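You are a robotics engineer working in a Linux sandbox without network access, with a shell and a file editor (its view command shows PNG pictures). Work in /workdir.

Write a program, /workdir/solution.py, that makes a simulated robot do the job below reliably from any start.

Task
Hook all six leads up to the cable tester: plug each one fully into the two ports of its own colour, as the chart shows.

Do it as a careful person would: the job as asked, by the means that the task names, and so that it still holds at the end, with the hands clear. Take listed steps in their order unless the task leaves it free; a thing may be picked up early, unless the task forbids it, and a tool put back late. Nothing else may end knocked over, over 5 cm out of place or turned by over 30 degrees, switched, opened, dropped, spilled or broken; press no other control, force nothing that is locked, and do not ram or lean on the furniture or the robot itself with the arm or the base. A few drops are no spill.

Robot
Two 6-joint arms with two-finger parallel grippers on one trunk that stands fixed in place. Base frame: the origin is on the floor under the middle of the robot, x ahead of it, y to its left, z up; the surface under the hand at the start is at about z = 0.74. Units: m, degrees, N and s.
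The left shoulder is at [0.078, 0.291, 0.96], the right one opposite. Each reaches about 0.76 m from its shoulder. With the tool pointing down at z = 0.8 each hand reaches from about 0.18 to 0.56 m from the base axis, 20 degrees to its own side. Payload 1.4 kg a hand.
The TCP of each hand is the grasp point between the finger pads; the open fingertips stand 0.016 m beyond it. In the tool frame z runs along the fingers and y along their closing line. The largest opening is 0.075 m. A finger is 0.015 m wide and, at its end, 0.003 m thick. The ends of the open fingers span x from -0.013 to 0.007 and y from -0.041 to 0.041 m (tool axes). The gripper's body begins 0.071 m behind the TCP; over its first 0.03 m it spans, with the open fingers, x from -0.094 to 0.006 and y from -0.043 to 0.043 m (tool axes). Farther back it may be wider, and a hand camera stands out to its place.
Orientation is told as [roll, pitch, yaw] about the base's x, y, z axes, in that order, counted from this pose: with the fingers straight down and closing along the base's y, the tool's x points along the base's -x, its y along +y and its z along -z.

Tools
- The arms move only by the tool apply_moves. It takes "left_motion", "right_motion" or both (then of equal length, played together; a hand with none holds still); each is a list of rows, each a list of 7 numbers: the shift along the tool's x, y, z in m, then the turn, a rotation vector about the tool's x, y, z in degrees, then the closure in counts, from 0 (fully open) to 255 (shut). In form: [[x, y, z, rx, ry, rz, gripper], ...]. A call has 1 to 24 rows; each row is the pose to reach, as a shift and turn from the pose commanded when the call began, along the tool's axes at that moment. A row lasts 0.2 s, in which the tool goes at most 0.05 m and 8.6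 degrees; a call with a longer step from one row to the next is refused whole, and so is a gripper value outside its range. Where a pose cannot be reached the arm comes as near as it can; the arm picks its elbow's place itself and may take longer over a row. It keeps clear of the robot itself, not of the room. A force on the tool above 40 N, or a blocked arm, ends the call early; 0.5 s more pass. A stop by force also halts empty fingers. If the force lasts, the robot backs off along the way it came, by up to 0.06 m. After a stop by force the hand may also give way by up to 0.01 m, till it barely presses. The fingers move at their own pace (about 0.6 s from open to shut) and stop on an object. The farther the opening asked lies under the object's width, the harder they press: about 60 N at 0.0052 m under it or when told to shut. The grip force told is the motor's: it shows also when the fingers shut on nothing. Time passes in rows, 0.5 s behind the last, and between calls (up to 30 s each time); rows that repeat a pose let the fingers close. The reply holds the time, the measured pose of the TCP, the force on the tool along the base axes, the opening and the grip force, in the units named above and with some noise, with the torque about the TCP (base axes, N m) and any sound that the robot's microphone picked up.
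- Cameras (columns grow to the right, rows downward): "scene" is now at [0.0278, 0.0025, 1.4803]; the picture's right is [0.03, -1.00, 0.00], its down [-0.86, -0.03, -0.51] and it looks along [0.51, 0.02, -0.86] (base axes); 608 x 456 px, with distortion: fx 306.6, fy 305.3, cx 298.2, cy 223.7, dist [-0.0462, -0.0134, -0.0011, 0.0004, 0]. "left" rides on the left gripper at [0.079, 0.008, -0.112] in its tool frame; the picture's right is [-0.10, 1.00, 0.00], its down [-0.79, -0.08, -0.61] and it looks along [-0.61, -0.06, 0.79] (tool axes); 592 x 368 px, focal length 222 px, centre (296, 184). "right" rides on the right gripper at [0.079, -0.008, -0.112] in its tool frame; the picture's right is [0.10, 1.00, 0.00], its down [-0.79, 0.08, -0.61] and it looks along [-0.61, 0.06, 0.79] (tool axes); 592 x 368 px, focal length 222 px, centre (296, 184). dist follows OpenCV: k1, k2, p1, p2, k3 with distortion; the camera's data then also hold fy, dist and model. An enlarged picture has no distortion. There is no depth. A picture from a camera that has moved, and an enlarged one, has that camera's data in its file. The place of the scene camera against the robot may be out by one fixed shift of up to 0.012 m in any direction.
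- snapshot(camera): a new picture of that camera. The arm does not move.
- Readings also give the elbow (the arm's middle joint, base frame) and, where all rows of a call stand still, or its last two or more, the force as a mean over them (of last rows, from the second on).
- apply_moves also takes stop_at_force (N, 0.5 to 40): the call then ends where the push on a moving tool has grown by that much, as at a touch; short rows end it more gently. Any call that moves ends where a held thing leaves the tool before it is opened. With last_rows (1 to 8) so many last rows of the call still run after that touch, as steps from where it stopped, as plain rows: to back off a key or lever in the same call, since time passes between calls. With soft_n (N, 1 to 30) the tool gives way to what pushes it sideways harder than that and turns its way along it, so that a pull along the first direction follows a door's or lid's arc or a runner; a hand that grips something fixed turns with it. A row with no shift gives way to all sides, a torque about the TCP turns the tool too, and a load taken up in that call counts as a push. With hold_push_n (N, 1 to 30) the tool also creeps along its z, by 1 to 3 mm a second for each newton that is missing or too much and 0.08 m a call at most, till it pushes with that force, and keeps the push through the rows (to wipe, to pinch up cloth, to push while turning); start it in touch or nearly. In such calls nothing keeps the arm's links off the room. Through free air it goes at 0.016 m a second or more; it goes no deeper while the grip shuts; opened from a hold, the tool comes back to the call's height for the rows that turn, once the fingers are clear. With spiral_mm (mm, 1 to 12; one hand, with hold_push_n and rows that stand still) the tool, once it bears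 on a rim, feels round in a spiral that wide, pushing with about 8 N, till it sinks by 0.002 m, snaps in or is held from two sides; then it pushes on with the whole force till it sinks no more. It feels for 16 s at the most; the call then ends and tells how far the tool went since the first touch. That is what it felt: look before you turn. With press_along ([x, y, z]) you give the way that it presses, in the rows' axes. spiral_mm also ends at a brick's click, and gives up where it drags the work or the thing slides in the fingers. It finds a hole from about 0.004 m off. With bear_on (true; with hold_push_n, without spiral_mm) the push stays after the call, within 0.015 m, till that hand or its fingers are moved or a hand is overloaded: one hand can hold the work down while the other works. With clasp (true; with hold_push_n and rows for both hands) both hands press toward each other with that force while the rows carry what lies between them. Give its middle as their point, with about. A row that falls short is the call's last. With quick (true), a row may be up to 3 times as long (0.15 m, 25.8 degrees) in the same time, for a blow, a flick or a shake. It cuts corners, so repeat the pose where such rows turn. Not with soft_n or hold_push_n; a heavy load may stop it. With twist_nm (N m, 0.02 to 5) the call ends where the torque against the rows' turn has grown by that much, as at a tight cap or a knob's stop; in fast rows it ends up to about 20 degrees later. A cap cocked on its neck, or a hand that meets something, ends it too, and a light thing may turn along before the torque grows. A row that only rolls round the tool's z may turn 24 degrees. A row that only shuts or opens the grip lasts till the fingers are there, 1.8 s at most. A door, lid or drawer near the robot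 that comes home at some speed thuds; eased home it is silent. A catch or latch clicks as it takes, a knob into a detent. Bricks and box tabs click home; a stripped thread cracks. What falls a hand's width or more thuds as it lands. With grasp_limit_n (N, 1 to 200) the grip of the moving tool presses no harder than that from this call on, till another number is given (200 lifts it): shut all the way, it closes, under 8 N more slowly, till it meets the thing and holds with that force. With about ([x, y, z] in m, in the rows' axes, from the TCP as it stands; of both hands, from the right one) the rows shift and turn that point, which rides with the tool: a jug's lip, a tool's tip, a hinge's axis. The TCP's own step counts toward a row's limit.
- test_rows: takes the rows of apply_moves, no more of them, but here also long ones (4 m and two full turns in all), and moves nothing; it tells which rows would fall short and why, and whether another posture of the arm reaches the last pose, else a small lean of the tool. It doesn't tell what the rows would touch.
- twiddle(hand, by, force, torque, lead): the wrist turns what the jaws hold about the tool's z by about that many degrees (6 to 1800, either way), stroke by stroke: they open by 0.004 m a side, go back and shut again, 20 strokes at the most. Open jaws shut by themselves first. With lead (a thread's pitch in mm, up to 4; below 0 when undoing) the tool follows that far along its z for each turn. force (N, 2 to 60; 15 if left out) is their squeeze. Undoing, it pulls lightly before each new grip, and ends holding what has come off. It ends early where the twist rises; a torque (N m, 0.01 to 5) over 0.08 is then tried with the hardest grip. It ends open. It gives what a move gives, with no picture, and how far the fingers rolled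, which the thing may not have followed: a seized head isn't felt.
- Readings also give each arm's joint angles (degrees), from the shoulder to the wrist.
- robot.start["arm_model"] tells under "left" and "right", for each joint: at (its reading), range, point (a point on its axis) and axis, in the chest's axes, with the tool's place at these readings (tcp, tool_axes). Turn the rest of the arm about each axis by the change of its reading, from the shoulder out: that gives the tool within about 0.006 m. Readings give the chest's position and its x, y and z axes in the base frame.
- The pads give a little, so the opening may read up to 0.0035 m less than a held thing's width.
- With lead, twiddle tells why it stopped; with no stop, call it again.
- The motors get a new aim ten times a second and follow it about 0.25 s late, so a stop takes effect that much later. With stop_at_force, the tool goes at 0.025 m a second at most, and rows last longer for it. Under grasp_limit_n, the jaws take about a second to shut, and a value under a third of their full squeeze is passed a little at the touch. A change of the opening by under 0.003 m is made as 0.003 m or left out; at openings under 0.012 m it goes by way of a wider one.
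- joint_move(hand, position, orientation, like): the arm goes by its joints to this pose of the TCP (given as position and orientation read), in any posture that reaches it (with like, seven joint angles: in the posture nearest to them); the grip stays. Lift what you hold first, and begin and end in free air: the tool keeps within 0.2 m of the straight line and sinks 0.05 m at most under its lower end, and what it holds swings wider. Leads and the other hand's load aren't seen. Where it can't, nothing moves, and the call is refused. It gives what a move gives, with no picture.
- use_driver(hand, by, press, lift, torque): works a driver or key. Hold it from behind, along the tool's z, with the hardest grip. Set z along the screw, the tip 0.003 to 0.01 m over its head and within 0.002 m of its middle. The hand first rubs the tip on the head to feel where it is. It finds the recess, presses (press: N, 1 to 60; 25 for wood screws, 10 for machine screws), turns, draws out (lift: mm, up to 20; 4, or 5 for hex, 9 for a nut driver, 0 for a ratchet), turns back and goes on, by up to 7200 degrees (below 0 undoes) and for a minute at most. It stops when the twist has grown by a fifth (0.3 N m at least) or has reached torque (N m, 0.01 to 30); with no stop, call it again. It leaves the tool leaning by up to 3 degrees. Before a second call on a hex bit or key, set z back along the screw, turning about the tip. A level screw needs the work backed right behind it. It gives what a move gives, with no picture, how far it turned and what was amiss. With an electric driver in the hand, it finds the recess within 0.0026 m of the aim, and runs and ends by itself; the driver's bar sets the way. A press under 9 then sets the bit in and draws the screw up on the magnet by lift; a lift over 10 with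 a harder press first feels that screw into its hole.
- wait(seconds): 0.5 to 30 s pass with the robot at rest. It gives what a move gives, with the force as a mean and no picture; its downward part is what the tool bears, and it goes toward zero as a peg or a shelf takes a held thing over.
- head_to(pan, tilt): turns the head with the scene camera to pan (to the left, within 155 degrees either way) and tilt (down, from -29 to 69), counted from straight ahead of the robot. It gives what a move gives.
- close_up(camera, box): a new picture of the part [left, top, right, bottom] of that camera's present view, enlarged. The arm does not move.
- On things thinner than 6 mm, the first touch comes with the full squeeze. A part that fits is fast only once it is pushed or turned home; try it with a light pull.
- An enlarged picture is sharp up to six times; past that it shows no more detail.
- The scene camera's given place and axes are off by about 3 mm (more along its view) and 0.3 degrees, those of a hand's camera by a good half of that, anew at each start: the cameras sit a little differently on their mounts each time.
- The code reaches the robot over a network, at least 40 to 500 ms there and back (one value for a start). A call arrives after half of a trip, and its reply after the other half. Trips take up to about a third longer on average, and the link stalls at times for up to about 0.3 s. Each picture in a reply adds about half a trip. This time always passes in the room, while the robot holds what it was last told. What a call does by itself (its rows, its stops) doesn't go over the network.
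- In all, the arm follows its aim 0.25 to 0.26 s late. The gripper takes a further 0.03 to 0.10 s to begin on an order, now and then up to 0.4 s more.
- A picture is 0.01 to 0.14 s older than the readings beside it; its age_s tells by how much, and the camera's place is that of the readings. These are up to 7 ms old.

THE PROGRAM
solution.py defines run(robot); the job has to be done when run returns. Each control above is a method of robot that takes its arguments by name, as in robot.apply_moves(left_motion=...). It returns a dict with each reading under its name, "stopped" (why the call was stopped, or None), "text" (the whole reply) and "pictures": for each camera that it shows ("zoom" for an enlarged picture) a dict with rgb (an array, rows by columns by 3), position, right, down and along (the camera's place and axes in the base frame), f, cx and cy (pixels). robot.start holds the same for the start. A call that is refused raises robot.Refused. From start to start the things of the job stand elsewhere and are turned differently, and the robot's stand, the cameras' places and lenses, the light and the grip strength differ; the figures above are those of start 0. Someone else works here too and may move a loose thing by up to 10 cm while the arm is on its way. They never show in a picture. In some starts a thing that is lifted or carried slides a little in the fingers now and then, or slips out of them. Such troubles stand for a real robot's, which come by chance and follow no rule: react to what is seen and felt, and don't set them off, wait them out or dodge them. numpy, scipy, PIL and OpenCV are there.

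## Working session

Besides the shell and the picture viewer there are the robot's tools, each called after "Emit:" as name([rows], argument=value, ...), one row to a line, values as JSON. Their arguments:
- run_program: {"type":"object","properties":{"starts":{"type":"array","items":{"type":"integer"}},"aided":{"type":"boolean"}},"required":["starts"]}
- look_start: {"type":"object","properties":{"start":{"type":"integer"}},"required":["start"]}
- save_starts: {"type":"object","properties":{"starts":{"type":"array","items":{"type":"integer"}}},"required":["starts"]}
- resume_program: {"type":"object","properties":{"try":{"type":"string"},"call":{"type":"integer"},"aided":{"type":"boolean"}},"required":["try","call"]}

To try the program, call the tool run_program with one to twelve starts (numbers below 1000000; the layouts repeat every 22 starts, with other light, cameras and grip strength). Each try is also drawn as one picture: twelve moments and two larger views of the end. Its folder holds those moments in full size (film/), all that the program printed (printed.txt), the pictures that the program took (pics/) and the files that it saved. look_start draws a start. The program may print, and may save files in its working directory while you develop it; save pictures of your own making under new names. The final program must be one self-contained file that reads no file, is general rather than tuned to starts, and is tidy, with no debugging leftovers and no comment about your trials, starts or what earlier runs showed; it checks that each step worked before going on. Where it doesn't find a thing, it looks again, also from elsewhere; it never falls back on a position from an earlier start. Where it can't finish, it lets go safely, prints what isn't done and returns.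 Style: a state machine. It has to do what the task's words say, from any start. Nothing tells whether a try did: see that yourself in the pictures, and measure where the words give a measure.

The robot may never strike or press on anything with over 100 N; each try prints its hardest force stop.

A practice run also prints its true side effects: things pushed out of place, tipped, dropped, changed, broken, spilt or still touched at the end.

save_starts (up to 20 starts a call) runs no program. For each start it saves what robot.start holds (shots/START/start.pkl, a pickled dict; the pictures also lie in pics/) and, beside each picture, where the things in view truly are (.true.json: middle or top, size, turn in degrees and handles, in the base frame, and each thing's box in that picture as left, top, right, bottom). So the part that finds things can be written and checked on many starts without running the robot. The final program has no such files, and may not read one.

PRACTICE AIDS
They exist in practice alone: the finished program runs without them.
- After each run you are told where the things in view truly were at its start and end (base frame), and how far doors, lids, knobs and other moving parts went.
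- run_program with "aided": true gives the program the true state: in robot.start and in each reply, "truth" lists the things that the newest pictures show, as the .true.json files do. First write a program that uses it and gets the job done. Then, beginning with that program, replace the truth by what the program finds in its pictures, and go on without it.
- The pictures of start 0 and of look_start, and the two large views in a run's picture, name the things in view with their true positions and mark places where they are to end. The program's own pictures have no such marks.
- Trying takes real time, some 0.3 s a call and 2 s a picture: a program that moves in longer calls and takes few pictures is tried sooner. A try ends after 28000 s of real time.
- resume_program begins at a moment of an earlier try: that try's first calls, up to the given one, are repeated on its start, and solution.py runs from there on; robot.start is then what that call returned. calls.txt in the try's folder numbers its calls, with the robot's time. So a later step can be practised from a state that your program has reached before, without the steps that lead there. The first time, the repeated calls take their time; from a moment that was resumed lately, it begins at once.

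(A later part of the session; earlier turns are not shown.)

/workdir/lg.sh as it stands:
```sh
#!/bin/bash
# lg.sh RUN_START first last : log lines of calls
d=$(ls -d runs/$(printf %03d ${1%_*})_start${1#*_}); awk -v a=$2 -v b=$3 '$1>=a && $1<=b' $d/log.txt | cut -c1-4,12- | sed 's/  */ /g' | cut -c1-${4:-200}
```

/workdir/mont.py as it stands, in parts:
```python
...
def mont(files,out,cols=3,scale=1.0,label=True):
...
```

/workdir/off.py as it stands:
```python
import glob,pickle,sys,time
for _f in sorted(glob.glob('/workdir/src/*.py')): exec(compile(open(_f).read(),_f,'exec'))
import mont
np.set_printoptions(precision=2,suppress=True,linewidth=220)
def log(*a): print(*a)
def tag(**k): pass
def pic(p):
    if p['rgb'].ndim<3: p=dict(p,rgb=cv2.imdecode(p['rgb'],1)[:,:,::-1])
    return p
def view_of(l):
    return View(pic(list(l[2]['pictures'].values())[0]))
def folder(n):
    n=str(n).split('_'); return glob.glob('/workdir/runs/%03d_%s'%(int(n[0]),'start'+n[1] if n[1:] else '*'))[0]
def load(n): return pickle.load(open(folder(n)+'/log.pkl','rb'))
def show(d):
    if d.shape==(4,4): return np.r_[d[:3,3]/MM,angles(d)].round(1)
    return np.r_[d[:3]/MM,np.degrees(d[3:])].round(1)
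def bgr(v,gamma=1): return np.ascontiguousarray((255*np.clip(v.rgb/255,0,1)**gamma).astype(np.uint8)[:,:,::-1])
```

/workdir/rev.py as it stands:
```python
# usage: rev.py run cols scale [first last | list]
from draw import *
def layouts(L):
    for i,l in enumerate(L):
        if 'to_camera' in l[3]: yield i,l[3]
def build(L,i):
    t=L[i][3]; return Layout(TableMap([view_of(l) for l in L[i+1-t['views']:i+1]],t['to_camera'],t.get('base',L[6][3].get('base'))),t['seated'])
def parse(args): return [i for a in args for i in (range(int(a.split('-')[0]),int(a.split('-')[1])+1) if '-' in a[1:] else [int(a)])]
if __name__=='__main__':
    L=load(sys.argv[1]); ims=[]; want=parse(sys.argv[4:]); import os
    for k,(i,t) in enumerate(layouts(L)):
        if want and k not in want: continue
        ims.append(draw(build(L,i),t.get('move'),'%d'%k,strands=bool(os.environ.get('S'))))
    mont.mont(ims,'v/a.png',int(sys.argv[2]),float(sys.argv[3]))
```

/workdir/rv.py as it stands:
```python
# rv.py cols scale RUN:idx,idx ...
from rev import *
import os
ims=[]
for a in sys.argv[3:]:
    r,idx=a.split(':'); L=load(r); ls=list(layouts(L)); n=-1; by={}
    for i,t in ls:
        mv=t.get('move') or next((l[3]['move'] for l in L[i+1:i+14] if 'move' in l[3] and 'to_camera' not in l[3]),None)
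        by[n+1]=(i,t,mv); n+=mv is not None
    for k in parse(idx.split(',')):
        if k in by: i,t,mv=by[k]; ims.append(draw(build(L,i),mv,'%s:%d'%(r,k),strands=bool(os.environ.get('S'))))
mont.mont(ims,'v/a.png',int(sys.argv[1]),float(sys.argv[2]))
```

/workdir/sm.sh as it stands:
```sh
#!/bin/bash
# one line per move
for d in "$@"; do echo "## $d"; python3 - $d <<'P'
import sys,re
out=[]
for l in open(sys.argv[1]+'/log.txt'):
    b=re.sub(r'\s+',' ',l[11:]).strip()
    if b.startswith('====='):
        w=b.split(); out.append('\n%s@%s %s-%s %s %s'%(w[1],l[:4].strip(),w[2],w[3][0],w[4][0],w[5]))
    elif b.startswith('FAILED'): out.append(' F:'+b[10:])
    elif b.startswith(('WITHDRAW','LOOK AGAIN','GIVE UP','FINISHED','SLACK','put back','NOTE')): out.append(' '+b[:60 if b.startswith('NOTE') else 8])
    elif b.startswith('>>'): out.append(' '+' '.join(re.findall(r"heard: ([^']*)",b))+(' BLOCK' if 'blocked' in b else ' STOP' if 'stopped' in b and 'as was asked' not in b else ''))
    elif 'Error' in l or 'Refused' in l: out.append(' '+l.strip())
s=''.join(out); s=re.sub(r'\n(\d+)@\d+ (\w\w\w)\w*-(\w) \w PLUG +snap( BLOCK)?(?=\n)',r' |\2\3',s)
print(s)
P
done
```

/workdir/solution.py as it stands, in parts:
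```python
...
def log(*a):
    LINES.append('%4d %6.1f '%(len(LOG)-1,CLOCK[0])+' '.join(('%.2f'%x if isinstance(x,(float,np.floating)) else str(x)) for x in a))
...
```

Emit:
run_program(starts=[44,45,46,47,48,49,50,51,52,53,54,220002], aided=true)

```text
start 44: the program ran to its end; ended at 687 s after 586 calls; force stops 0; side effects: none; picture: runs/025_start44/film.png
truly, at the start (base frame, m): white lead middle [0.341, 0.077, 0.743]; white plug middle [0.49, 0.124, 0.747], turned -81.0 degrees; white plug middle [0.501, 0.073, 0.747], turned -87.0 degrees; yellow lead middle [0.359, 0.368, 0.742]; yellow plug middle [0.507, 0.378, 0.746], turned -97.0 degrees; yellow plug middle [0.501, 0.326, 0.746], turned -97.0 degrees; green lead middle [0.34, -0.122, 0.743]; green plug middle [0.485, -0.103, 0.746], turned -92.0 degrees; green plug middle [0.481, -0.154, 0.746], turned -96.0 degrees; blue lead middle [0.328, 0.268, 0.742]; blue plug middle [0.473, 0.241, 0.747], turned -111.0 degrees; blue plug middle [0.455, 0.192, 0.747], turned -111.0 degrees; red lead middle [0.324, 0.037, 0.743]; red plug middle [0.467, 0.021, 0.746], turned -109.0 degrees; red plug middle [0.457, -0.03, 0.746], turned -104.0 degrees; black lead middle [0.324, -0.185, 0.743]
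truly, at the end (base frame, m): white lead middle [0.437, -0.059, 0.754]; white plug middle [0.546, 0.112, 0.782], turned -90.0 degrees; white plug middle [0.546, -0.238, 0.782], turned -90.0 degrees; yellow lead middle [0.432, 0.029, 0.761]; yellow plug middle [0.542, 0.202, 0.782], turned -90.0 degrees; yellow plug middle [0.542, -0.147, 0.782], turned -90.0 degrees; green lead middle [0.452, -0.011, 0.768]; green plug middle [0.54, 0.157, 0.782], turned 90.0 degrees; green plug middle [0.539, -0.192, 0.782], turned -92.0 degrees; blue lead middle [0.436, 0.123, 0.759]; blue plug middle [0.541, 0.292, 0.782], turned -89.0 degrees; blue plug middle [0.541, -0.057, 0.782], turned -92.0 degrees; red lead middle [0.43, 0.159, 0.759]; red plug middle [0.538, 0.337, 0.782], turned -89.0 degrees; red plug middle [0.538, -0.012, 0.782], turned -90.0 degrees; black lead middle [0.429, 0.07, 0.762]
All six leads are hooked up.
real 1240 cpu 44

start 45: the program ran to its end; ended at 497 s after 449 calls; force stops 0; side effects: none; picture: runs/025_start45/film.png
truly, at the start (base frame, m): white lead middle [0.277, 0.002, 0.742]; white plug middle [0.426, 0.058, 0.747], turned -79.0 degrees; white plug middle [0.436, 0.007, 0.747], turned -79.0 degrees; yellow lead middle [0.316, 0.4, 0.742]; yellow plug middle [0.461, 0.373, 0.746], turned -111.0 degrees; yellow plug middle [0.443, 0.324, 0.746], turned -111.0 degrees; green lead middle [0.292, -0.233, 0.742]; green plug middle [0.428, -0.179, 0.746], turned -79.0 degrees; green plug middle [0.438, -0.23, 0.746], turned -79.0 degrees; blue lead middle [0.299, 0.272, 0.742]; blue plug middle [0.43, 0.204, 0.747], turned -128.0 degrees; blue plug middle [0.398, 0.163, 0.747], turned -128.0 degrees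; red lead middle [0.305, -0.146, 0.742]; red plug middle [0.432, -0.073, 0.746], turned -70.0 degrees; red plug middle [0.449, -0.122, 0.746], turned -70.0 degrees; black lead middle [0.317, -0.409, 0.742]
truly, at the end (base frame, m): white lead middle [0.378, -0.101, 0.757]; white plug middle [0.497, 0.062, 0.782], turned -90.0 degrees; white plug middle [0.497, -0.288, 0.782], turned -90.0 degrees; yellow lead middle [0.381, -0.022, 0.763]; yellow plug middle [0.492, 0.152, 0.782], turned -90.0 degrees; yellow plug middle [0.492, -0.198, 0.782], turned -90.0 degrees; green lead middle [0.384, -0.07, 0.76]; green plug middle [0.49, 0.107, 0.782], turned -90.0 degrees; green plug middle [0.489, -0.242, 0.782], turned -91.0 degrees; blue lead middle [0.383, 0.071, 0.76]; blue plug middle [0.491, 0.242, 0.782], turned -90.0 degrees; blue plug middle [0.491, -0.107, 0.782], turned -91.0 degrees; red lead middle [0.384, 0.09, 0.76]; red plug middle [0.488, 0.286, 0.782], turned -86.0 degrees; red plug middle [0.488, -0.062, 0.781], turned -91.0 degrees; black lead middle [0.378, 0.024, 0.763]
All six leads are hooked up.
real 860 cpu 32

start 46: the program ran to its end; ended at 596 s after 511 calls; force stops 0; side effects: none; picture: runs/025_start46/film.png
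truly, at the start (base frame, m): white lead middle [0.286, -0.061, 0.742]; white plug middle [0.441, -0.089, 0.747], turned -110.0 degrees; white plug middle [0.425, -0.138, 0.747], turned -110.0 degrees; yellow lead middle [0.307, 0.224, 0.742]; yellow plug middle [0.455, 0.216, 0.746], turned -103.0 degrees; yellow plug middle [0.443, 0.165, 0.746], turned -103.0 degrees; green lead middle [0.28, -0.348, 0.742]; green plug middle [0.414, -0.291, 0.746], turned -77.0 degrees; green plug middle [0.426, -0.342, 0.746], turned -77.0 degrees; blue lead middle [0.293, 0.03, 0.742]; blue plug middle [0.433, 0.075, 0.747], turned -81.0 degrees; blue plug middle [0.44, 0.024, 0.747], turned -84.0 degrees; red lead middle [0.289, -0.221, 0.742]; red plug middle [0.433, -0.197, 0.746], turned -91.0 degrees; red plug middle [0.433, -0.249, 0.746], turned -91.0 degrees; black lead middle [0.305, -0.491, 0.742]
truly, at the end (base frame, m): white lead middle [0.399, -0.232, 0.763]; white plug middle [0.497, -0.088, 0.782], turned -90.0 degrees; white plug middle [0.496, -0.437, 0.782], turned -91.0 degrees; yellow lead middle [0.381, -0.172, 0.762]; yellow plug middle [0.492, 0.002, 0.782], turned -89.0 degrees; yellow plug middle [0.492, -0.347, 0.782], turned -91.0 degrees; green lead middle [0.383, -0.217, 0.759]; green plug middle [0.49, -0.043, 0.782], turned -90.0 degrees; green plug middle [0.49, -0.393, 0.782], turned -90.0 degrees; blue lead middle [0.383, -0.083, 0.758]; blue plug middle [0.491, 0.092, 0.782], turned -90.0 degrees; blue plug middle [0.491, -0.257, 0.782], turned -91.0 degrees; red lead middle [0.393, -0.067, 0.762]; red plug middle [0.488, 0.137, 0.782], turned -89.0 degrees; red plug middle [0.488, -0.213, 0.782], turned -89.0 degrees; black lead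 middle [0.378, -0.127, 0.762]
All six leads are hooked up.
real 965 cpu 38

start 47: the program ran to its end; ended at 785 s after 508 calls; force stops 0; side effects: none; picture: runs/025_start47/film.png
truly, at the start (base frame, m): white lead middle [0.356, 0.058, 0.742]; white plug middle [0.514, 0.061, 0.747], turned -98.0 degrees; white plug middle [0.507, 0.009, 0.747], turned -98.0 degrees; yellow lead middle [0.354, 0.206, 0.744]; yellow plug middle [0.471, 0.293, 0.746], turned -68.0 degrees; yellow plug middle [0.498, 0.248, 0.746], turned -66.0 degrees; green lead middle [0.287, -0.192, 0.744]; green plug middle [0.428, -0.14, 0.746], turned -76.0 degrees; green plug middle [0.428, -0.192, 0.746], turned -85.0 degrees; blue lead middle [0.344, 0.206, 0.744]; blue plug middle [0.488, 0.179, 0.747], turned -107.0 degrees; blue plug middle [0.47, 0.13, 0.747], turned -108.0 degrees; red lead middle [0.369, -0.069, 0.742]; red plug middle [0.513, -0.044, 0.746], turned -90.0 degrees; red plug middle [0.513, -0.096, 0.746], turned -90.0 degrees; black lead middle [0.319, -0.236, 0.742]
truly, at the end (base frame, m): white lead middle [0.426, -0.109, 0.759]; white plug middle [0.547, 0.062, 0.782], turned -90.0 degrees; white plug middle [0.547, -0.288, 0.782], turned -90.0 degrees; yellow lead middle [0.438, -0.015, 0.763]; yellow plug middle [0.542, 0.152, 0.782], turned -89.0 degrees; yellow plug middle [0.542, -0.198, 0.782], turned -90.0 degrees; green lead middle [0.433, -0.073, 0.762]; green plug middle [0.54, 0.107, 0.782], turned -90.0 degrees; green plug middle [0.539, -0.243, 0.782], turned -90.0 degrees; blue lead middle [0.434, 0.072, 0.76]; blue plug middle [0.542, 0.242, 0.782], turned -90.0 degrees; blue plug middle [0.541, -0.107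, 0.782], turned -91.0 degrees; red lead middle [0.429, 0.107, 0.758]; red plug middle [0.539, 0.287, 0.782], turned -89.0 degrees; red plug middle [0.538, -0.062, 0.782], turned -90.0 degrees; black lead middle [0.427, 0.017, 0.764]
All six leads are hooked up.
real 1127 cpu 37

start 48: the program ran to its end; ended at 625 s after 432 calls; force stops 0; side effects: none; picture: runs/025_start48/film.png
truly, at the start (base frame, m): white lead middle [0.328, -0.1, 0.742]; white plug middle [0.47, -0.029, 0.747], turned -73.0 degrees; white plug middle [0.485, -0.078, 0.747], turned -73.0 degrees; yellow lead middle [0.305, 0.181, 0.742]; yellow plug middle [0.436, 0.248, 0.746], turned -73.0 degrees; yellow plug middle [0.451, 0.199, 0.746], turned -73.0 degrees; green lead middle [0.31, -0.271, 0.742]; green plug middle [0.454, -0.249, 0.746], turned -92.0 degrees; green plug middle [0.452, -0.301, 0.746], turned -92.0 degrees; blue lead middle [0.354, 0.053, 0.742]; blue plug middle [0.474, 0.138, 0.747], turned -65.0 degrees; blue plug middle [0.496, 0.091, 0.747], turned -65.0 degrees; red lead middle [0.34, -0.177, 0.742]; red plug middle [0.481, -0.134, 0.746], turned -83.0 degrees; red plug middle [0.487, -0.186, 0.746], turned -83.0 degrees; black lead middle [0.291, -0.399, 0.742]
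truly, at the end (base frame, m): white lead middle [0.45, -0.182, 0.762]; white plug middle [0.547, -0.038, 0.782], turned -90.0 degrees; white plug middle [0.547, -0.387, 0.782], turned -91.0 degrees; yellow lead middle [0.431, -0.121, 0.763]; yellow plug middle [0.542, 0.052, 0.782], turned -90.0 degrees; yellow plug middle [0.542, -0.298, 0.782], turned -90.0 degrees; green lead middle [0.432, -0.169, 0.759]; green plug middle [0.539, 0.007, 0.782], turned -88.0 degrees; green plug middle [0.54, -0.343, 0.782], turned -90.0 degrees; blue lead middle [0.434, -0.032, 0.758]; blue plug middle [0.541, 0.142, 0.782], turned -89.0 degrees; blue plug middle [0.541, -0.207, 0.782], turned -90.0 degrees; red lead middle [0.443, -0.015, 0.761]; red plug middle [0.538, 0.187, 0.782], turned -89.0 degrees; red plug middle [0.538, -0.163, 0.782], turned -90.0 degrees; black lead middle [0.427, -0.078, 0.762]
All six leads are hooked up.
real 968 cpu 30

start 49: the program ran to its end; ended at 670 s after 535 calls; force stops 0; side effects: none; picture: runs/025_start49/film.png
truly, at the start (base frame, m): white lead middle [0.34, 0.132, 0.743]; white plug middle [0.501, 0.092, 0.747], turned -112.0 degrees; white plug middle [0.464, 0.046, 0.747], turned -107.0 degrees; yellow lead middle [0.322, 0.376, 0.742]; yellow plug middle [0.47, 0.368, 0.746], turned -103.0 degrees; yellow plug middle [0.458, 0.317, 0.746], turned -103.0 degrees; green lead middle [0.364, -0.238, 0.742]; green plug middle [0.5, -0.185, 0.746], turned -79.0 degrees; green plug middle [0.51, -0.236, 0.746], turned -79.0 degrees; blue lead middle [0.339, 0.118, 0.744]; blue plug middle [0.459, 0.201, 0.747], turned -66.0 degrees; blue plug middle [0.482, 0.158, 0.748], turned -60.0 degrees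; red lead middle [0.326, -0.089, 0.742]; red plug middle [0.467, -0.05, 0.746], turned -85.0 degrees; red plug middle [0.472, -0.102, 0.746], turned -85.0 degrees; black lead middle [0.323, -0.345, 0.742]
truly, at the end (base frame, m): white lead middle [0.427, -0.098, 0.758]; white plug middle [0.547, 0.062, 0.782], turned -90.0 degrees; white plug middle [0.547, -0.288, 0.782], turned -91.0 degrees; yellow lead middle [0.431, -0.021, 0.762]; yellow plug middle [0.542, 0.152, 0.782], turned -90.0 degrees; yellow plug middle [0.542, -0.198, 0.782], turned -90.0 degrees; green lead middle [0.432, -0.074, 0.762]; green plug middle [0.54, 0.107, 0.782], turned -89.0 degrees; green plug middle [0.539, -0.243, 0.782], turned -90.0 degrees; blue lead middle [0.433, 0.068, 0.759]; blue plug middle [0.542, 0.242, 0.782], turned -90.0 degrees; blue plug middle [0.541, -0.108, 0.782], turned -91.0 degrees; red lead middle [0.434, 0.094, 0.758]; red plug middle [0.538, 0.287, 0.782], turned -88.0 degrees; red plug middle [0.538, -0.063, 0.782], turned -90.0 degrees; black lead middle [0.427, 0.022, 0.763]
All six leads are hooked up.
real 1138 cpu 44

start 50: the program ran to its end; ended at 587 s after 505 calls; force stops 0; side effects: none; picture: runs/025_start50/film.png
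truly, at the start (base frame, m): white lead middle [0.325, 0.012, 0.744]; white plug middle [0.473, 0.076, 0.747], turned -74.0 degrees; white plug middle [0.479, 0.028, 0.747], turned -79.0 degrees; yellow lead middle [0.285, 0.336, 0.742]; yellow plug middle [0.438, 0.33, 0.746], turned -99.0 degrees; yellow plug middle [0.417, 0.288, 0.746], turned -101.0 degrees; green lead middle [0.355, -0.144, 0.742]; green plug middle [0.497, -0.173, 0.746], turned -112.0 degrees; green plug middle [0.478, -0.221, 0.746], turned -112.0 degrees; blue lead middle [0.347, 0.253, 0.743]; blue plug middle [0.488, 0.244, 0.747], turned -99.0 degrees; blue plug middle [0.487, 0.192, 0.747], turned -109.0 degrees; red lead middle [0.307, -0.023, 0.744]; red plug middle [0.45, -0.031, 0.746], turned -97.0 degrees; red plug middle [0.446, -0.076, 0.746], turned -104.0 degrees; black lead middle [0.318, -0.366, 0.742]
truly, at the end (base frame, m): white lead middle [0.443, -0.088, 0.761]; white plug middle [0.547, 0.062, 0.782], turned -90.0 degrees; white plug middle [0.547, -0.288, 0.782], turned -91.0 degrees; yellow lead middle [0.431, -0.024, 0.761]; yellow plug middle [0.542, 0.152, 0.782], turned -89.0 degrees; yellow plug middle [0.542, -0.198, 0.782], turned -90.0 degrees; green lead middle [0.444, -0.083, 0.763]; green plug middle [0.54, 0.107, 0.781], turned -90.0 degrees; green plug middle [0.539, -0.243, 0.782], turned -90.0 degrees; blue lead middle [0.434, 0.069, 0.758]; blue plug middle [0.541, 0.242, 0.782], turned -89.0 degrees; blue plug middle [0.541, -0.107, 0.782], turned -91.0 degrees; red lead middle [0.434, 0.094, 0.759]; red plug middle [0.538, 0.287, 0.782], turned -88.0 degrees; red plug middle [0.538, -0.063, 0.781], turned -90.0 degrees; black lead middle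 [0.428, 0.023, 0.761]
All six leads are hooked up.
real 1028 cpu 38

start 51: the program ran to its end; ended at 1059 s after 784 calls; force stops 0; side effects: none; picture: runs/025_start51/film.png
truly, at the start (base frame, m): white lead middle [0.303, 0.037, 0.744]; white plug middle [0.436, 0.122, 0.747], turned -68.0 degrees; white plug middle [0.451, 0.089, 0.747], turned -65.0 degrees; yellow lead middle [0.343, 0.427, 0.742]; yellow plug middle [0.472, 0.355, 0.746], turned -129.0 degrees; yellow plug middle [0.44, 0.315, 0.746], turned -129.0 degrees; green lead middle [0.366, -0.184, 0.744]; green plug middle [0.506, -0.142, 0.746], turned -84.0 degrees; green plug middle [0.51, -0.194, 0.746], turned -84.0 degrees; blue lead middle [0.342, 0.221, 0.742]; blue plug middle [0.487, 0.247, 0.747], turned -90.0 degrees; blue plug middle [0.487, 0.195, 0.747], turned -90.0 degrees; red lead middle [0.317, 0.003, 0.744]; red plug middle [0.466, 0.016, 0.746], turned -92.0 degrees; red plug middle [0.456, -0.034, 0.746], turned -92.0 degrees; black lead middle [0.297, -0.249, 0.744]
truly, at the end (base frame, m): white lead middle [0.482, -0.02, 0.774]; white plug middle [0.547, 0.112, 0.782], turned -90.0 degrees; white plug middle [0.547, -0.237, 0.782], turned -91.0 degrees; yellow lead middle [0.434, 0.037, 0.761]; yellow plug middle [0.542, 0.202, 0.782], turned -90.0 degrees; yellow plug middle [0.542, -0.148, 0.782], turned -91.0 degrees; green lead middle [0.437, -0.016, 0.763]; green plug middle [0.539, 0.158, 0.782], turned -92.0 degrees; green plug middle [0.539, -0.192, 0.782], turned -92.0 degrees; blue lead middle [0.437, 0.125, 0.76]; blue plug middle [0.542, 0.292, 0.782], turned -90.0 degrees; blue plug middle [0.541, -0.057, 0.782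], turned -91.0 degrees; red lead middle [0.496, 0.143, 0.774]; red plug middle [0.538, 0.337, 0.782], turned -89.0 degrees; red plug middle [0.537, -0.011, 0.781], turned -94.0 degrees; black lead middle [0.427, 0.067, 0.761]
All six leads are hooked up.
real 1816 cpu 65

start 52: the program ran to its end; ended at 601 s after 502 calls; force stops 0; side effects: none; picture: runs/025_start52/film.png
truly, at the start (base frame, m): white lead middle [0.331, 0.014, 0.744]; white plug middle [0.489, -0.007, 0.747], turned -104.0 degrees; white plug middle [0.471, -0.057, 0.747], turned -105.0 degrees; yellow lead middle [0.307, 0.215, 0.742]; yellow plug middle [0.454, 0.23, 0.746], turned -95.0 degrees; yellow plug middle [0.45, 0.178, 0.746], turned -95.0 degrees; green lead middle [0.342, -0.239, 0.742]; green plug middle [0.479, -0.288, 0.746], turned -120.0 degrees; green plug middle [0.453, -0.333, 0.746], turned -120.0 degrees; blue lead middle [0.352, -0.011, 0.743]; blue plug middle [0.45, 0.093, 0.747], turned -60.0 degrees; blue plug middle [0.487, 0.054, 0.747], turned -55.0 degrees; red lead middle [0.31, -0.132, 0.742]; red plug middle [0.457, -0.127, 0.746], turned -98.0 degrees; red plug middle [0.449, -0.178, 0.746], turned -98.0 degrees; black lead middle [0.404, -0.451, 0.742]
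truly, at the end (base frame, m): white lead middle [0.429, -0.194, 0.763]; white plug middle [0.547, -0.038, 0.782], turned -90.0 degrees; white plug middle [0.547, -0.388, 0.782], turned -90.0 degrees; yellow lead middle [0.433, -0.114, 0.764]; yellow plug middle [0.542, 0.052, 0.782], turned -90.0 degrees; yellow plug middle [0.542, -0.297, 0.782], turned -91.0 degrees; green lead middle [0.432, -0.167, 0.76]; green plug middle [0.54, 0.007, 0.782], turned -90.0 degrees; green plug middle [0.539, -0.342, 0.782], turned -91.0 degrees; blue lead middle [0.432, -0.033, 0.761]; blue plug middle [0.541, 0.142, 0.782], turned -89.0 degrees; blue plug middle [0.541, -0.207, 0.782], turned -90.0 degrees; red lead middle [0.43, 0.012, 0.758]; red plug middle [0.538, 0.187, 0.782], turned -89.0 degrees; red plug middle [0.538, -0.162, 0.782], turned -91.0 degrees; black lead middle [0.427, -0.085, 0.763]
All six leads are hooked up.
real 998 cpu 39

start 53: the program ran to its end; ended at 740 s after 507 calls; force stops 0; side effects: none; picture: runs/025_start53/film.png
truly, at the start (base frame, m): white lead middle [0.312, 0.049, 0.742]; white plug middle [0.467, 0.08, 0.747], turned -88.0 degrees; white plug middle [0.469, 0.028, 0.747], turned -88.0 degrees; yellow lead middle [0.343, 0.334, 0.743]; yellow plug middle [0.482, 0.383, 0.746], turned -85.0 degrees; yellow plug middle [0.491, 0.333, 0.746], turned -81.0 degrees; green lead middle [0.305, -0.149, 0.742]; green plug middle [0.45, -0.135, 0.746], turned -95.0 degrees; green plug middle [0.445, -0.187, 0.746], turned -95.0 degrees; blue lead middle [0.374, 0.29, 0.744]; blue plug middle [0.499, 0.214, 0.747], turned -130.0 degrees; blue plug middle [0.466, 0.174, 0.747], turned -132.0 degrees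; red lead middle [0.33, -0.027, 0.742]; red plug middle [0.476, -0.012, 0.746], turned -94.0 degrees; red plug middle [0.472, -0.064, 0.746], turned -94.0 degrees; black lead middle [0.334, -0.251, 0.742]
truly, at the end (base frame, m): white lead middle [0.426, -0.106, 0.758]; white plug middle [0.547, 0.062, 0.782], turned -90.0 degrees; white plug middle [0.545, -0.288, 0.782], turned -90.0 degrees; yellow lead middle [0.435, -0.023, 0.764]; yellow plug middle [0.542, 0.152, 0.782], turned -90.0 degrees; yellow plug middle [0.542, -0.198, 0.782], turned -91.0 degrees; green lead middle [0.432, -0.072, 0.76]; green plug middle [0.54, 0.107, 0.782], turned -89.0 degrees; green plug middle [0.539, -0.243, 0.782], turned -90.0 degrees; blue lead middle [0.432, 0.068, 0.759]; blue plug middle [0.542, 0.242, 0.782], turned -90.0 degrees; blue plug middle [0.541, -0.107, 0.782], turned -90.0 degrees; red lead middle [0.437, 0.09, 0.761]; red plug middle [0.537, 0.287, 0.781], turned -91.0 degrees; red plug middle [0.538, -0.062, 0.781], turned -91.0 degrees; black lead middle [0.427, 0.016, 0.762]
All six leads are hooked up.
real 1123 cpu 39

start 54: the program ran to its end; ended at 718 s after 579 calls; force stops 0; side effects: none; picture: runs/025_start54/film.png
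truly, at the start (base frame, m): white lead middle [0.326, -0.037, 0.742]; white plug middle [0.481, -0.073, 0.747], turned -113.0 degrees; white plug middle [0.461, -0.121, 0.747], turned -113.0 degrees; yellow lead middle [0.342, 0.217, 0.742]; yellow plug middle [0.49, 0.228, 0.746], turned -96.0 degrees; yellow plug middle [0.484, 0.176, 0.746], turned -96.0 degrees; green lead middle [0.318, -0.418, 0.745]; green plug middle [0.424, -0.319, 0.747], turned -59.0 degrees; green plug middle [0.452, -0.362, 0.747], turned -60.0 degrees; blue lead middle [0.307, 0.021, 0.744]; blue plug middle [0.446, 0.07, 0.747], turned -81.0 degrees; blue plug middle [0.454, 0.019, 0.747], turned -81.0 degrees; red lead middle [0.331, -0.281, 0.744]; red plug middle [0.445, -0.183, 0.746], turned -60.0 degrees; red plug middle [0.464, -0.231, 0.746], turned -64.0 degrees; black lead middle [0.36, -0.397, 0.743]
truly, at the end (base frame, m): white lead middle [0.446, -0.232, 0.761]; white plug middle [0.547, -0.087, 0.782], turned -90.0 degrees; white plug middle [0.547, -0.437, 0.782], turned -91.0 degrees; yellow lead middle [0.431, -0.17, 0.763]; yellow plug middle [0.542, 0.002, 0.782], turned -89.0 degrees; yellow plug middle [0.542, -0.347, 0.782], turned -91.0 degrees; green lead middle [0.433, -0.217, 0.759]; green plug middle [0.54, -0.043, 0.782], turned -90.0 degrees; green plug middle [0.54, -0.392, 0.782], turned -90.0 degrees; blue lead middle [0.433, -0.083, 0.759]; blue plug middle [0.541, 0.092, 0.782], turned -89.0 degrees; blue plug middle [0.541, -0.257, 0.782], turned -90.0 degrees; red lead middle [0.451, -0.076, 0.764]; red plug middle [0.538, 0.136, 0.782], turned -86.0 degrees; red plug middle [0.538, -0.212, 0.782], turned -90.0 degrees; black lead middle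 [0.427, -0.128, 0.762]
All six leads are hooked up.
real 1217 cpu 52

start 220002: the program ran to its end; ended at 792 s after 534 calls; force stops 0; side effects: none; picture: runs/025_start220002/film.png
truly, at the start (base frame, m): white lead middle [0.286, -0.061, 0.742]; white plug middle [0.441, -0.089, 0.747], turned -110.0 degrees; white plug middle [0.425, -0.138, 0.747], turned -110.0 degrees; yellow lead middle [0.307, 0.224, 0.742]; yellow plug middle [0.455, 0.216, 0.746], turned -103.0 degrees; yellow plug middle [0.443, 0.165, 0.746], turned -103.0 degrees; green lead middle [0.28, -0.348, 0.742]; green plug middle [0.414, -0.291, 0.746], turned -77.0 degrees; green plug middle [0.426, -0.342, 0.746], turned -77.0 degrees; blue lead middle [0.293, 0.03, 0.742]; blue plug middle [0.433, 0.075, 0.747], turned -81.0 degrees; blue plug middle [0.44, 0.024, 0.747], turned -84.0 degrees; red lead middle [0.289, -0.221, 0.742]; red plug middle [0.433, -0.197, 0.746], turned -91.0 degrees; red plug middle [0.433, -0.249, 0.746], turned -91.0 degrees; black lead middle [0.305, -0.491, 0.742]
truly, at the end (base frame, m): white lead middle [0.399, -0.233, 0.763]; white plug middle [0.497, -0.088, 0.782], turned -90.0 degrees; white plug middle [0.497, -0.437, 0.782], turned -91.0 degrees; yellow lead middle [0.381, -0.172, 0.763]; yellow plug middle [0.492, 0.002, 0.782], turned -90.0 degrees; yellow plug middle [0.492, -0.348, 0.782], turned -90.0 degrees; green lead middle [0.382, -0.217, 0.759]; green plug middle [0.489, -0.043, 0.782], turned -90.0 degrees; green plug middle [0.49, -0.393, 0.782], turned -90.0 degrees; blue lead middle [0.383, -0.083, 0.758]; blue plug middle [0.491, 0.092, 0.782], turned -90.0 degrees; blue plug middle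 [0.491, -0.257, 0.782], turned -91.0 degrees; red lead middle [0.394, -0.067, 0.762]; red plug middle [0.488, 0.137, 0.782], turned -89.0 degrees; red plug middle [0.488, -0.213, 0.782], turned -90.0 degrees; black lead middle [0.378, -0.128, 0.763]
All six leads are hooked up.
real 1113 cpu 41
```

```bash
cd /workdir && cat > s.sh <<'E'
#!/bin/bash
./sm.sh runs/$1_* | sed 's/  */ /g' | tr '\n' ' ' | sed 's/## /\n/g'; echo
grep -E "stopped in|out of reach|NOTE|thud|pop" runs/$1_*/log.txt | grep -v "as much as was asked;" | grep -v blocked | sed 's/runs.//;s/.log.txt//;s/  */ /g' | cut -c1-190
E
chmod +x s.sh; n=$(ls runs | tail -1 | cut -c1-3); cp solution.py old/solution_$n.py; ./s.sh $n
```

```text
runs/025_start220002  |whiS 1@57 red-S r LIFT |redR |bluS |greR |redS |whiR |bluR 8@257 green-S r TUG |greS 10@307 yellow-R l LIFT |yelS 12@352 yellow-R l TUG  13@369 yellow-R r LIFT  14@388 yellow-R r LIFT |yelR 16@435 black-S r LIFT |blaR 18@484 black-S r SLIDE 19@500 black-S r PLUG snap FINISHED 
runs/025_start44  |whiS |redR |bluS 3@121 green-S r PEEL |greR |redS |whiR |bluR 8@264 green-S r LIFT 9@283 green-S l PLUG WITHDRAW WITHDRAW F:gauge put back |greS 11@365 black-S r SLIDE 12@381 yellow-R l TUG  13@397 black-S r TUG  14@413 black-S r LIFT |blaR 16@459 black-S l TUG |blaS 18@503 yellow-R l LIFT |yelS 20@552 yellow-R r PLUG snap FINISHED 
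runs/025_start45  |whiS 1@57 red-S r LIFT |redR |bluS |greR |redS |whiR |greS |bluR 9@289 black-S r LIFT |blaR |blaS 12@370 yellow-R l LIFT |yelS 14@417 yellow-R r PLUG snap FINISHED 
runs/025_start46  |whiS 1@57 red-S r LIFT |redR |bluS |greR |redS |whiR |bluR 8@263 green-S r TUG |greS 10@315 yellow-R l LIFT |yelS 12@362 yellow-R l TUG  13@379 yellow-R r LIFT |yelR 15@426 black-S r LIFT |blaR 17@475 black-S r PLUG snap FINISHED 
runs/025_start47  |whiS 1@59 red-S r LIFT |redR |bluS |greR 5@166 yellow-S l PEEL |whiR |redS |bluR |greS 10@308 black-S r TUG  11@324 yellow-R l LIFT |yelS 13@373 yellow-R r PLUG F:gauge put back |yelR 15@425 black-S r LIFT |blaR 17@474 black-S l PLUG snap FINISHED 
runs/025_start48  |whiS |redR |bluS |greR |redS |whiR |bluR |greS 8@273 black-S r LIFT |blaR |blaS 11@353 yellow-R l LIFT |yelS 13@400 yellow-R r PLUG snap FINISHED 
runs/025_start49  0@25 red-S r LIFT |redR |bluS |greR 4@138 white-R l PEEL |whiS |whiR 7@225 red-S l PLUG WITHDRAW WITHDRAW snap |bluR 9@309 green-S r LIFT |greS 11@360 yellow-R l LIFT |yelS |yelR 14@435 black-S r LIFT |blaR 16@484 black-S r LIFT  17@503 black-S l PLUG snap FINISHED 
runs/025_start50  |redR 1@55 white-R l LIFT |whiS |greR |bluS |redS 6@200 white-R r TUG  7@216 white-R l TUG |whiR 9@270 blue-R l LIFT |bluR |greS 12@347 black-S r LIFT |blaR |blaS 15@426 yellow-R l LIFT |yelS 17@473 yellow-R r PLUG snap FINISHED 
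runs/025_start51  0@25 white-R l LIFT |whiS 2@80 red-S r LIFT |redR |bluS 5@163 green-S r PEEL |greR |whiR 8@252 red-S l SLIDE F:take_plug 9@268 red-S l TUG |bluR 11@316 red-S l TUG F:take_cable 12@332 red-S l TUG F:take_cable 13@347 red-S l TUG F:take_cable 14@363 green-S l PLUG F:gauge put back |greS 16@415 red-S l TUG F:take_cable 17@431 red-S l TUG 18@447 red-S l TUG 19@463 yellow-R l LIFT |yelS 21@510 yellow-R r PLUG F:gauge put back |yelR 23@560 red-S l TUG 24@576 black-S r LIFT |blaR |blaS 27@653 red-S l TUG 28@669 red-S l PLUG F:take_plug 29@685 red-S l TUG  30@701 red-S l TUG  31@718 red-S l TUG F:take_cable 32@734 red-S l TUG 33@750 red-S l PLUG snap FINISHED 
runs/025_start52  |redR |bluS |greR 3@113 white-R l PEEL |whiS |whiR |redS |greS 8@260 blue-R l TUG  9@277 blue-R l LIFT |bluR 11@326 yellow-R l LIFT |yelS |yelR 14@401 black-S r LIFT |blaR 16@449 black-S r LIFT 17@468 black-S l PLUG snap FINISHED 
runs/025_start53  |redR |whiS |bluS |greR 4@151 yellow-R l PEEL |redS |whiR |bluR |greS 9@301 black-S r TUG F:take_cable 10@316 black-S r TUG 11@332 yellow-R l LIFT |yelS 13@379 yellow-R r PLUG F:carry put back |yelR 15@428 black-S r LIFT |blaR 17@473 black-S l PLUG snap FINISHED 
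runs/025_start54  0@25 red-S r LIFT |whiS |redR |bluS |greR 5@166 black-R r PEEL  6@185 black-S r PEEL 7@205 red-S r LIFT 8@224 red-S l PLUG F:gauge put back |redS |whiR 11@311 blue-R l TUG |bluR 13@355 green-S r TUG |greS 15@405 yellow-R l LIFT |yelS |yelR 18@480 black-S r LIFT |blaR 20@529 black-S r TUG  21@545 black-S r PLUG snap FINISHED 
025_start53: 389 567.6 >> ["right hand out of reach, approached as far as the arm can: row 2 (row 2: the arm can't take that pose from this posture; short by 0.01 m and 0.0 degrees)"]
```

```bash
cd /workdir && a=$(grep "===== 6 " runs/025_start53/log.txt | awk '{print $1}'); ./lg.sh 25_53 $a $((a+30)) 120 | grep -E "press|heard|gauge"; grep gap runs/025_start53/log.txt | awk '{printf "%s-%s %s; ",$4,$5,$6}'; echo; for s in 44 47 51 54; do grep -B3 "FAILED in gauge" runs/025_start$s/log.txt | grep -E "gauge \[|clearance" | cut -c1-4,12-120 | sed 's/  */ /g'; done; python3 rv.py 3 0.85 25_51:0,3,7,8,9,11,12,16,18,23,28,33
```

```text
 213 gauge [20. 0.1 6.7 -0.1 -1.9 0.2] change [-0.4 0.5 -1.2] 0.71
 224 press to 4.0 f 3 tip [ 3.4 0.04 -0.19] [-2.8, 0.5, 0.3]
 226 press to 8.4 f 5 tip [ 9.01 0.22 -0.3 ] [-6.5, 0.0, -1.8]
 228 press to 14.0 f 5 tip [13.96 0.22 -0.49] [-7.0, 0.8, 0.7]
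 230 press to 19.0 f 5 tip [18.11 0.28 -0.43] [-8.6, -0.9, -0.4]
 231 >> ['heard: snap']
 232 press to 26.1 f 20 tip [29.7 0.53 -0.22] [3.0, 1.5, -0.6]
black-RETURN -0.50; black-SEND -0.50; blue-RETURN -0.49; blue-SEND -0.50; green-RETURN -0.99; green-SEND -0.49; red-RETURN 0.50; red-SEND 2.01; white-RETURN 0.01; white-SEND -0.50; yellow-RETURN -0.49; yellow-SEND -0.99; 
 328 gauge [ 19.9 -0.8 4.1 0. -11.8 -0.5] change [ -3.3 7.6 -13.7] 0.23
 384 gauge [12.5 0. 6.3 -0.1 -0.1 0.3] change [-1.6 -0.5 -0.7] 0.69
 384 clearance 2.73
 374 gauge [ 17.2 0. 5.7 0.1 -11.7 0.5] change [ 1. 2.9 -12.4] 0.66
 374 clearance 0.00
 521 gauge [10.7 0. 5.7 -0.1 -0.5 0. ] change [-3.6 -0.2 -1. ] 0.77
 521 clearance 0.71
 236 gauge [11.4 0.1 5.3 0.2 0.6 0.3] change [-0.6 1.5 0. ] 0.61
 236 clearance 2.21
```

View /workdir/v/a.png

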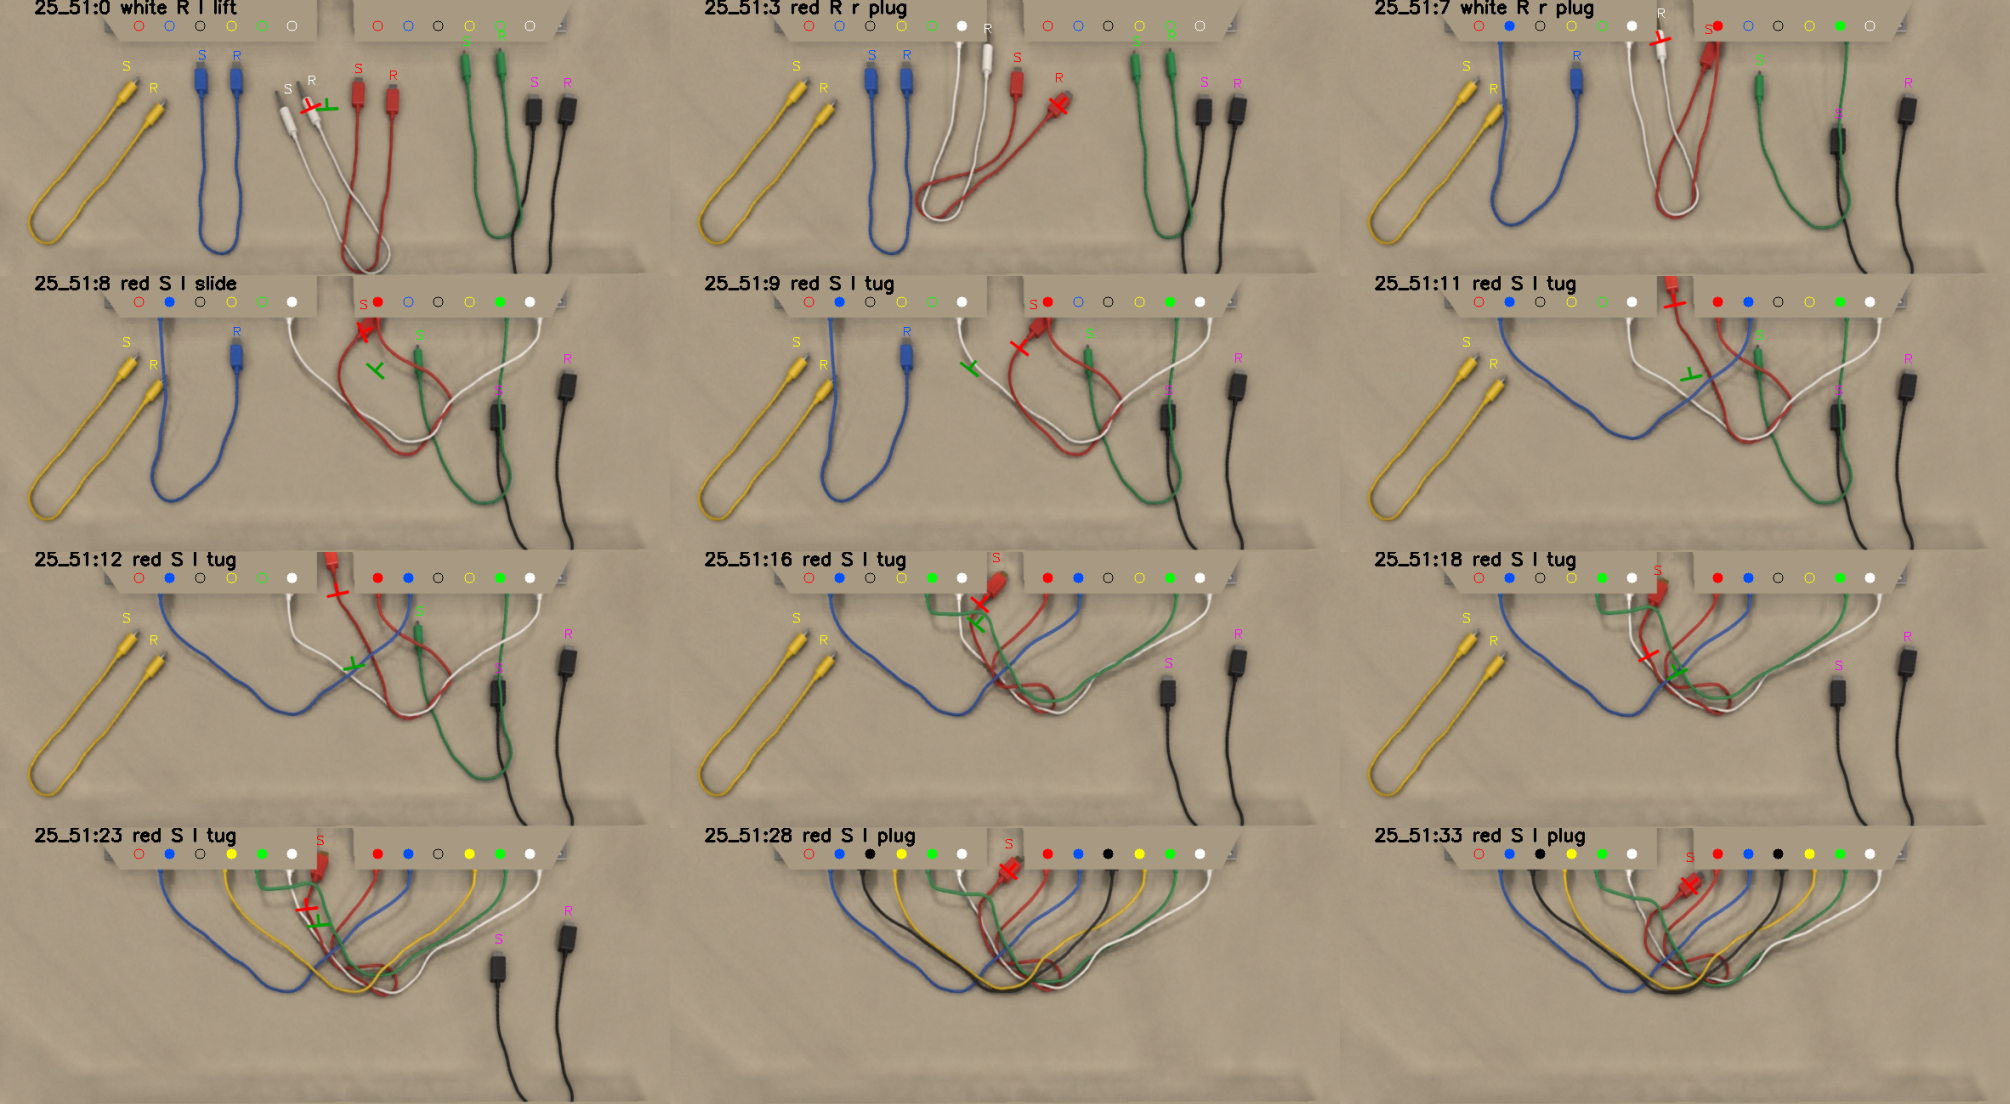

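```bash
cd /workdir && for d in runs/021_* runs/025_*; do grep -B4 "FAILED in take_cable" $d/log.txt | grep -E "shut|stopped" | cut -c1-5,12-95 | sed "s/  */ /g;s/the force on the tool.*//;s#^#${d:6:2}_${d:14} #"; done; cat > t31.py <<'E'
from off import *
ims=[]
for a in sys.argv[1:]:
    r,idx=a.split(':'); L=load(r)
    for i in map(int,idx.split(',')):
        im=bgr(view_of(L[i]),.7); im=np.ascontiguousarray(im[::-1,::-1][:,100:-100]); cv2.putText(im,r+' '+str(i),(4,22),0,.7,(0,255,255),2); ims.append(im)
mont.mont(ims,'v/a.png',6,.7)
E
python3 t31.py 25_51:323,339,354,422,725 25_53:308
```

```text
21_22  312 >> ["stopped in row 6 (left hand): 
21_22  313 shut [-2. 0.2 2.8 -0. 0.3 0.1] width 0.00 12.00
21_27  140 >> ["stopped in row 4 (left hand): 
21_27  141 >> ["stopped in row 3 (left hand): 
21_27  142 >> ["stopped in row 3 (left hand): 
21_27  143 shut [-13.3 -5.9 21.7 -1.1 -1.1 -1.8] width 0.00 14.00
21_29  374 >> ["stopped in row 6 (right hand): 
21_29  375 shut [-1.1 0.5 2.3 -0.2 0.1 -0. ] width 0.00 13.00
25_51  322 >> ["stopped in row 4 (left hand): 
25_51  323 >> ["stopped in row 3 (left hand): 
25_51  324 shut [ 0.4 1.6 14.2 0.3 -0.4 0.2] width 0.00 18.00
25_51  338 >> ["stopped in row 6 (left hand): 
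25_51  339 shut [ 0.7 0.5 4. -0. -0.2 0.5] width 0.40 18.00
25_51  353 >> ["stopped in row 7 (left hand): 
25_51  355 shut [ 3. -0.9 2.6 0.1 -0.9 -0.4] width 0.00 18.00
25_51  421 >> ["stopped in row 7 (left hand): 
25_51  422 >> ["stopped in row 5 (left hand): 
25_51  423 shut [12.7 -5.7 20.6 -1. -3.6 -1.7] width 0.00 18.00
25_51  724 >> ["stopped in row 8 (left hand): 
25_51  725 >> ["stopped in row 7 (left hand): 
25_51  726 shut [ 11.7 -10. 18.2 -2.1 -3.7 -2.4] width 0.00 18.00
25_53  307 >> ["stopped in row 3 (right hand): 
25_53  308 shut [ 0.5 -2.9 3. -0.6 -0.2 -0.1] width 0.00 21.00Traceback (most recent call last):
  File "/workdir/t31.py", line 6, in <module>
    im=bgr(view_of(L[i]),.7); im=np.ascontiguousarray(im[::-1,::-1][:,100:-100]); cv2.putText(im,r+' '+str(i),(4,22),0,.7,(0,255,255),2); ims.append(im)
           ~~~~~~~^^^^^^
  File "/workdir/off.py", line 11, in view_of
    return View(pic(list(l[2]['pictures'].values())[0]))
                    ~~~~~~~~~~~~~~~~~~~~~~~~~~~~~~~^^^
IndexError: list index out of range
```

```bash
cd /workdir && python3 t31.py 25_51:325,340,356,424,727 25_53:309 21_22:314 21_29:376 25_51:321,337 25_53:305 21_22:310
```

```text
Traceback (most recent call last):
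  File "/workdir/t31.py", line 6, in <module>
    im=bgr(view_of(L[i]),.7); im=np.ascontiguousarray(im[::-1,::-1][:,100:-100]); cv2.putText(im,r+' '+str(i),(4,22),0,.7,(0,255,255),2); ims.append(im)
           ~~~~~~~^^^^^^
  File "/workdir/off.py", line 11, in view_of
    return View(pic(list(l[2]['pictures'].values())[0]))
                    ~~~~~~~~~~~~~~~~~~~~~~~~~~~~~~~^^^
IndexError: list index out of range
```

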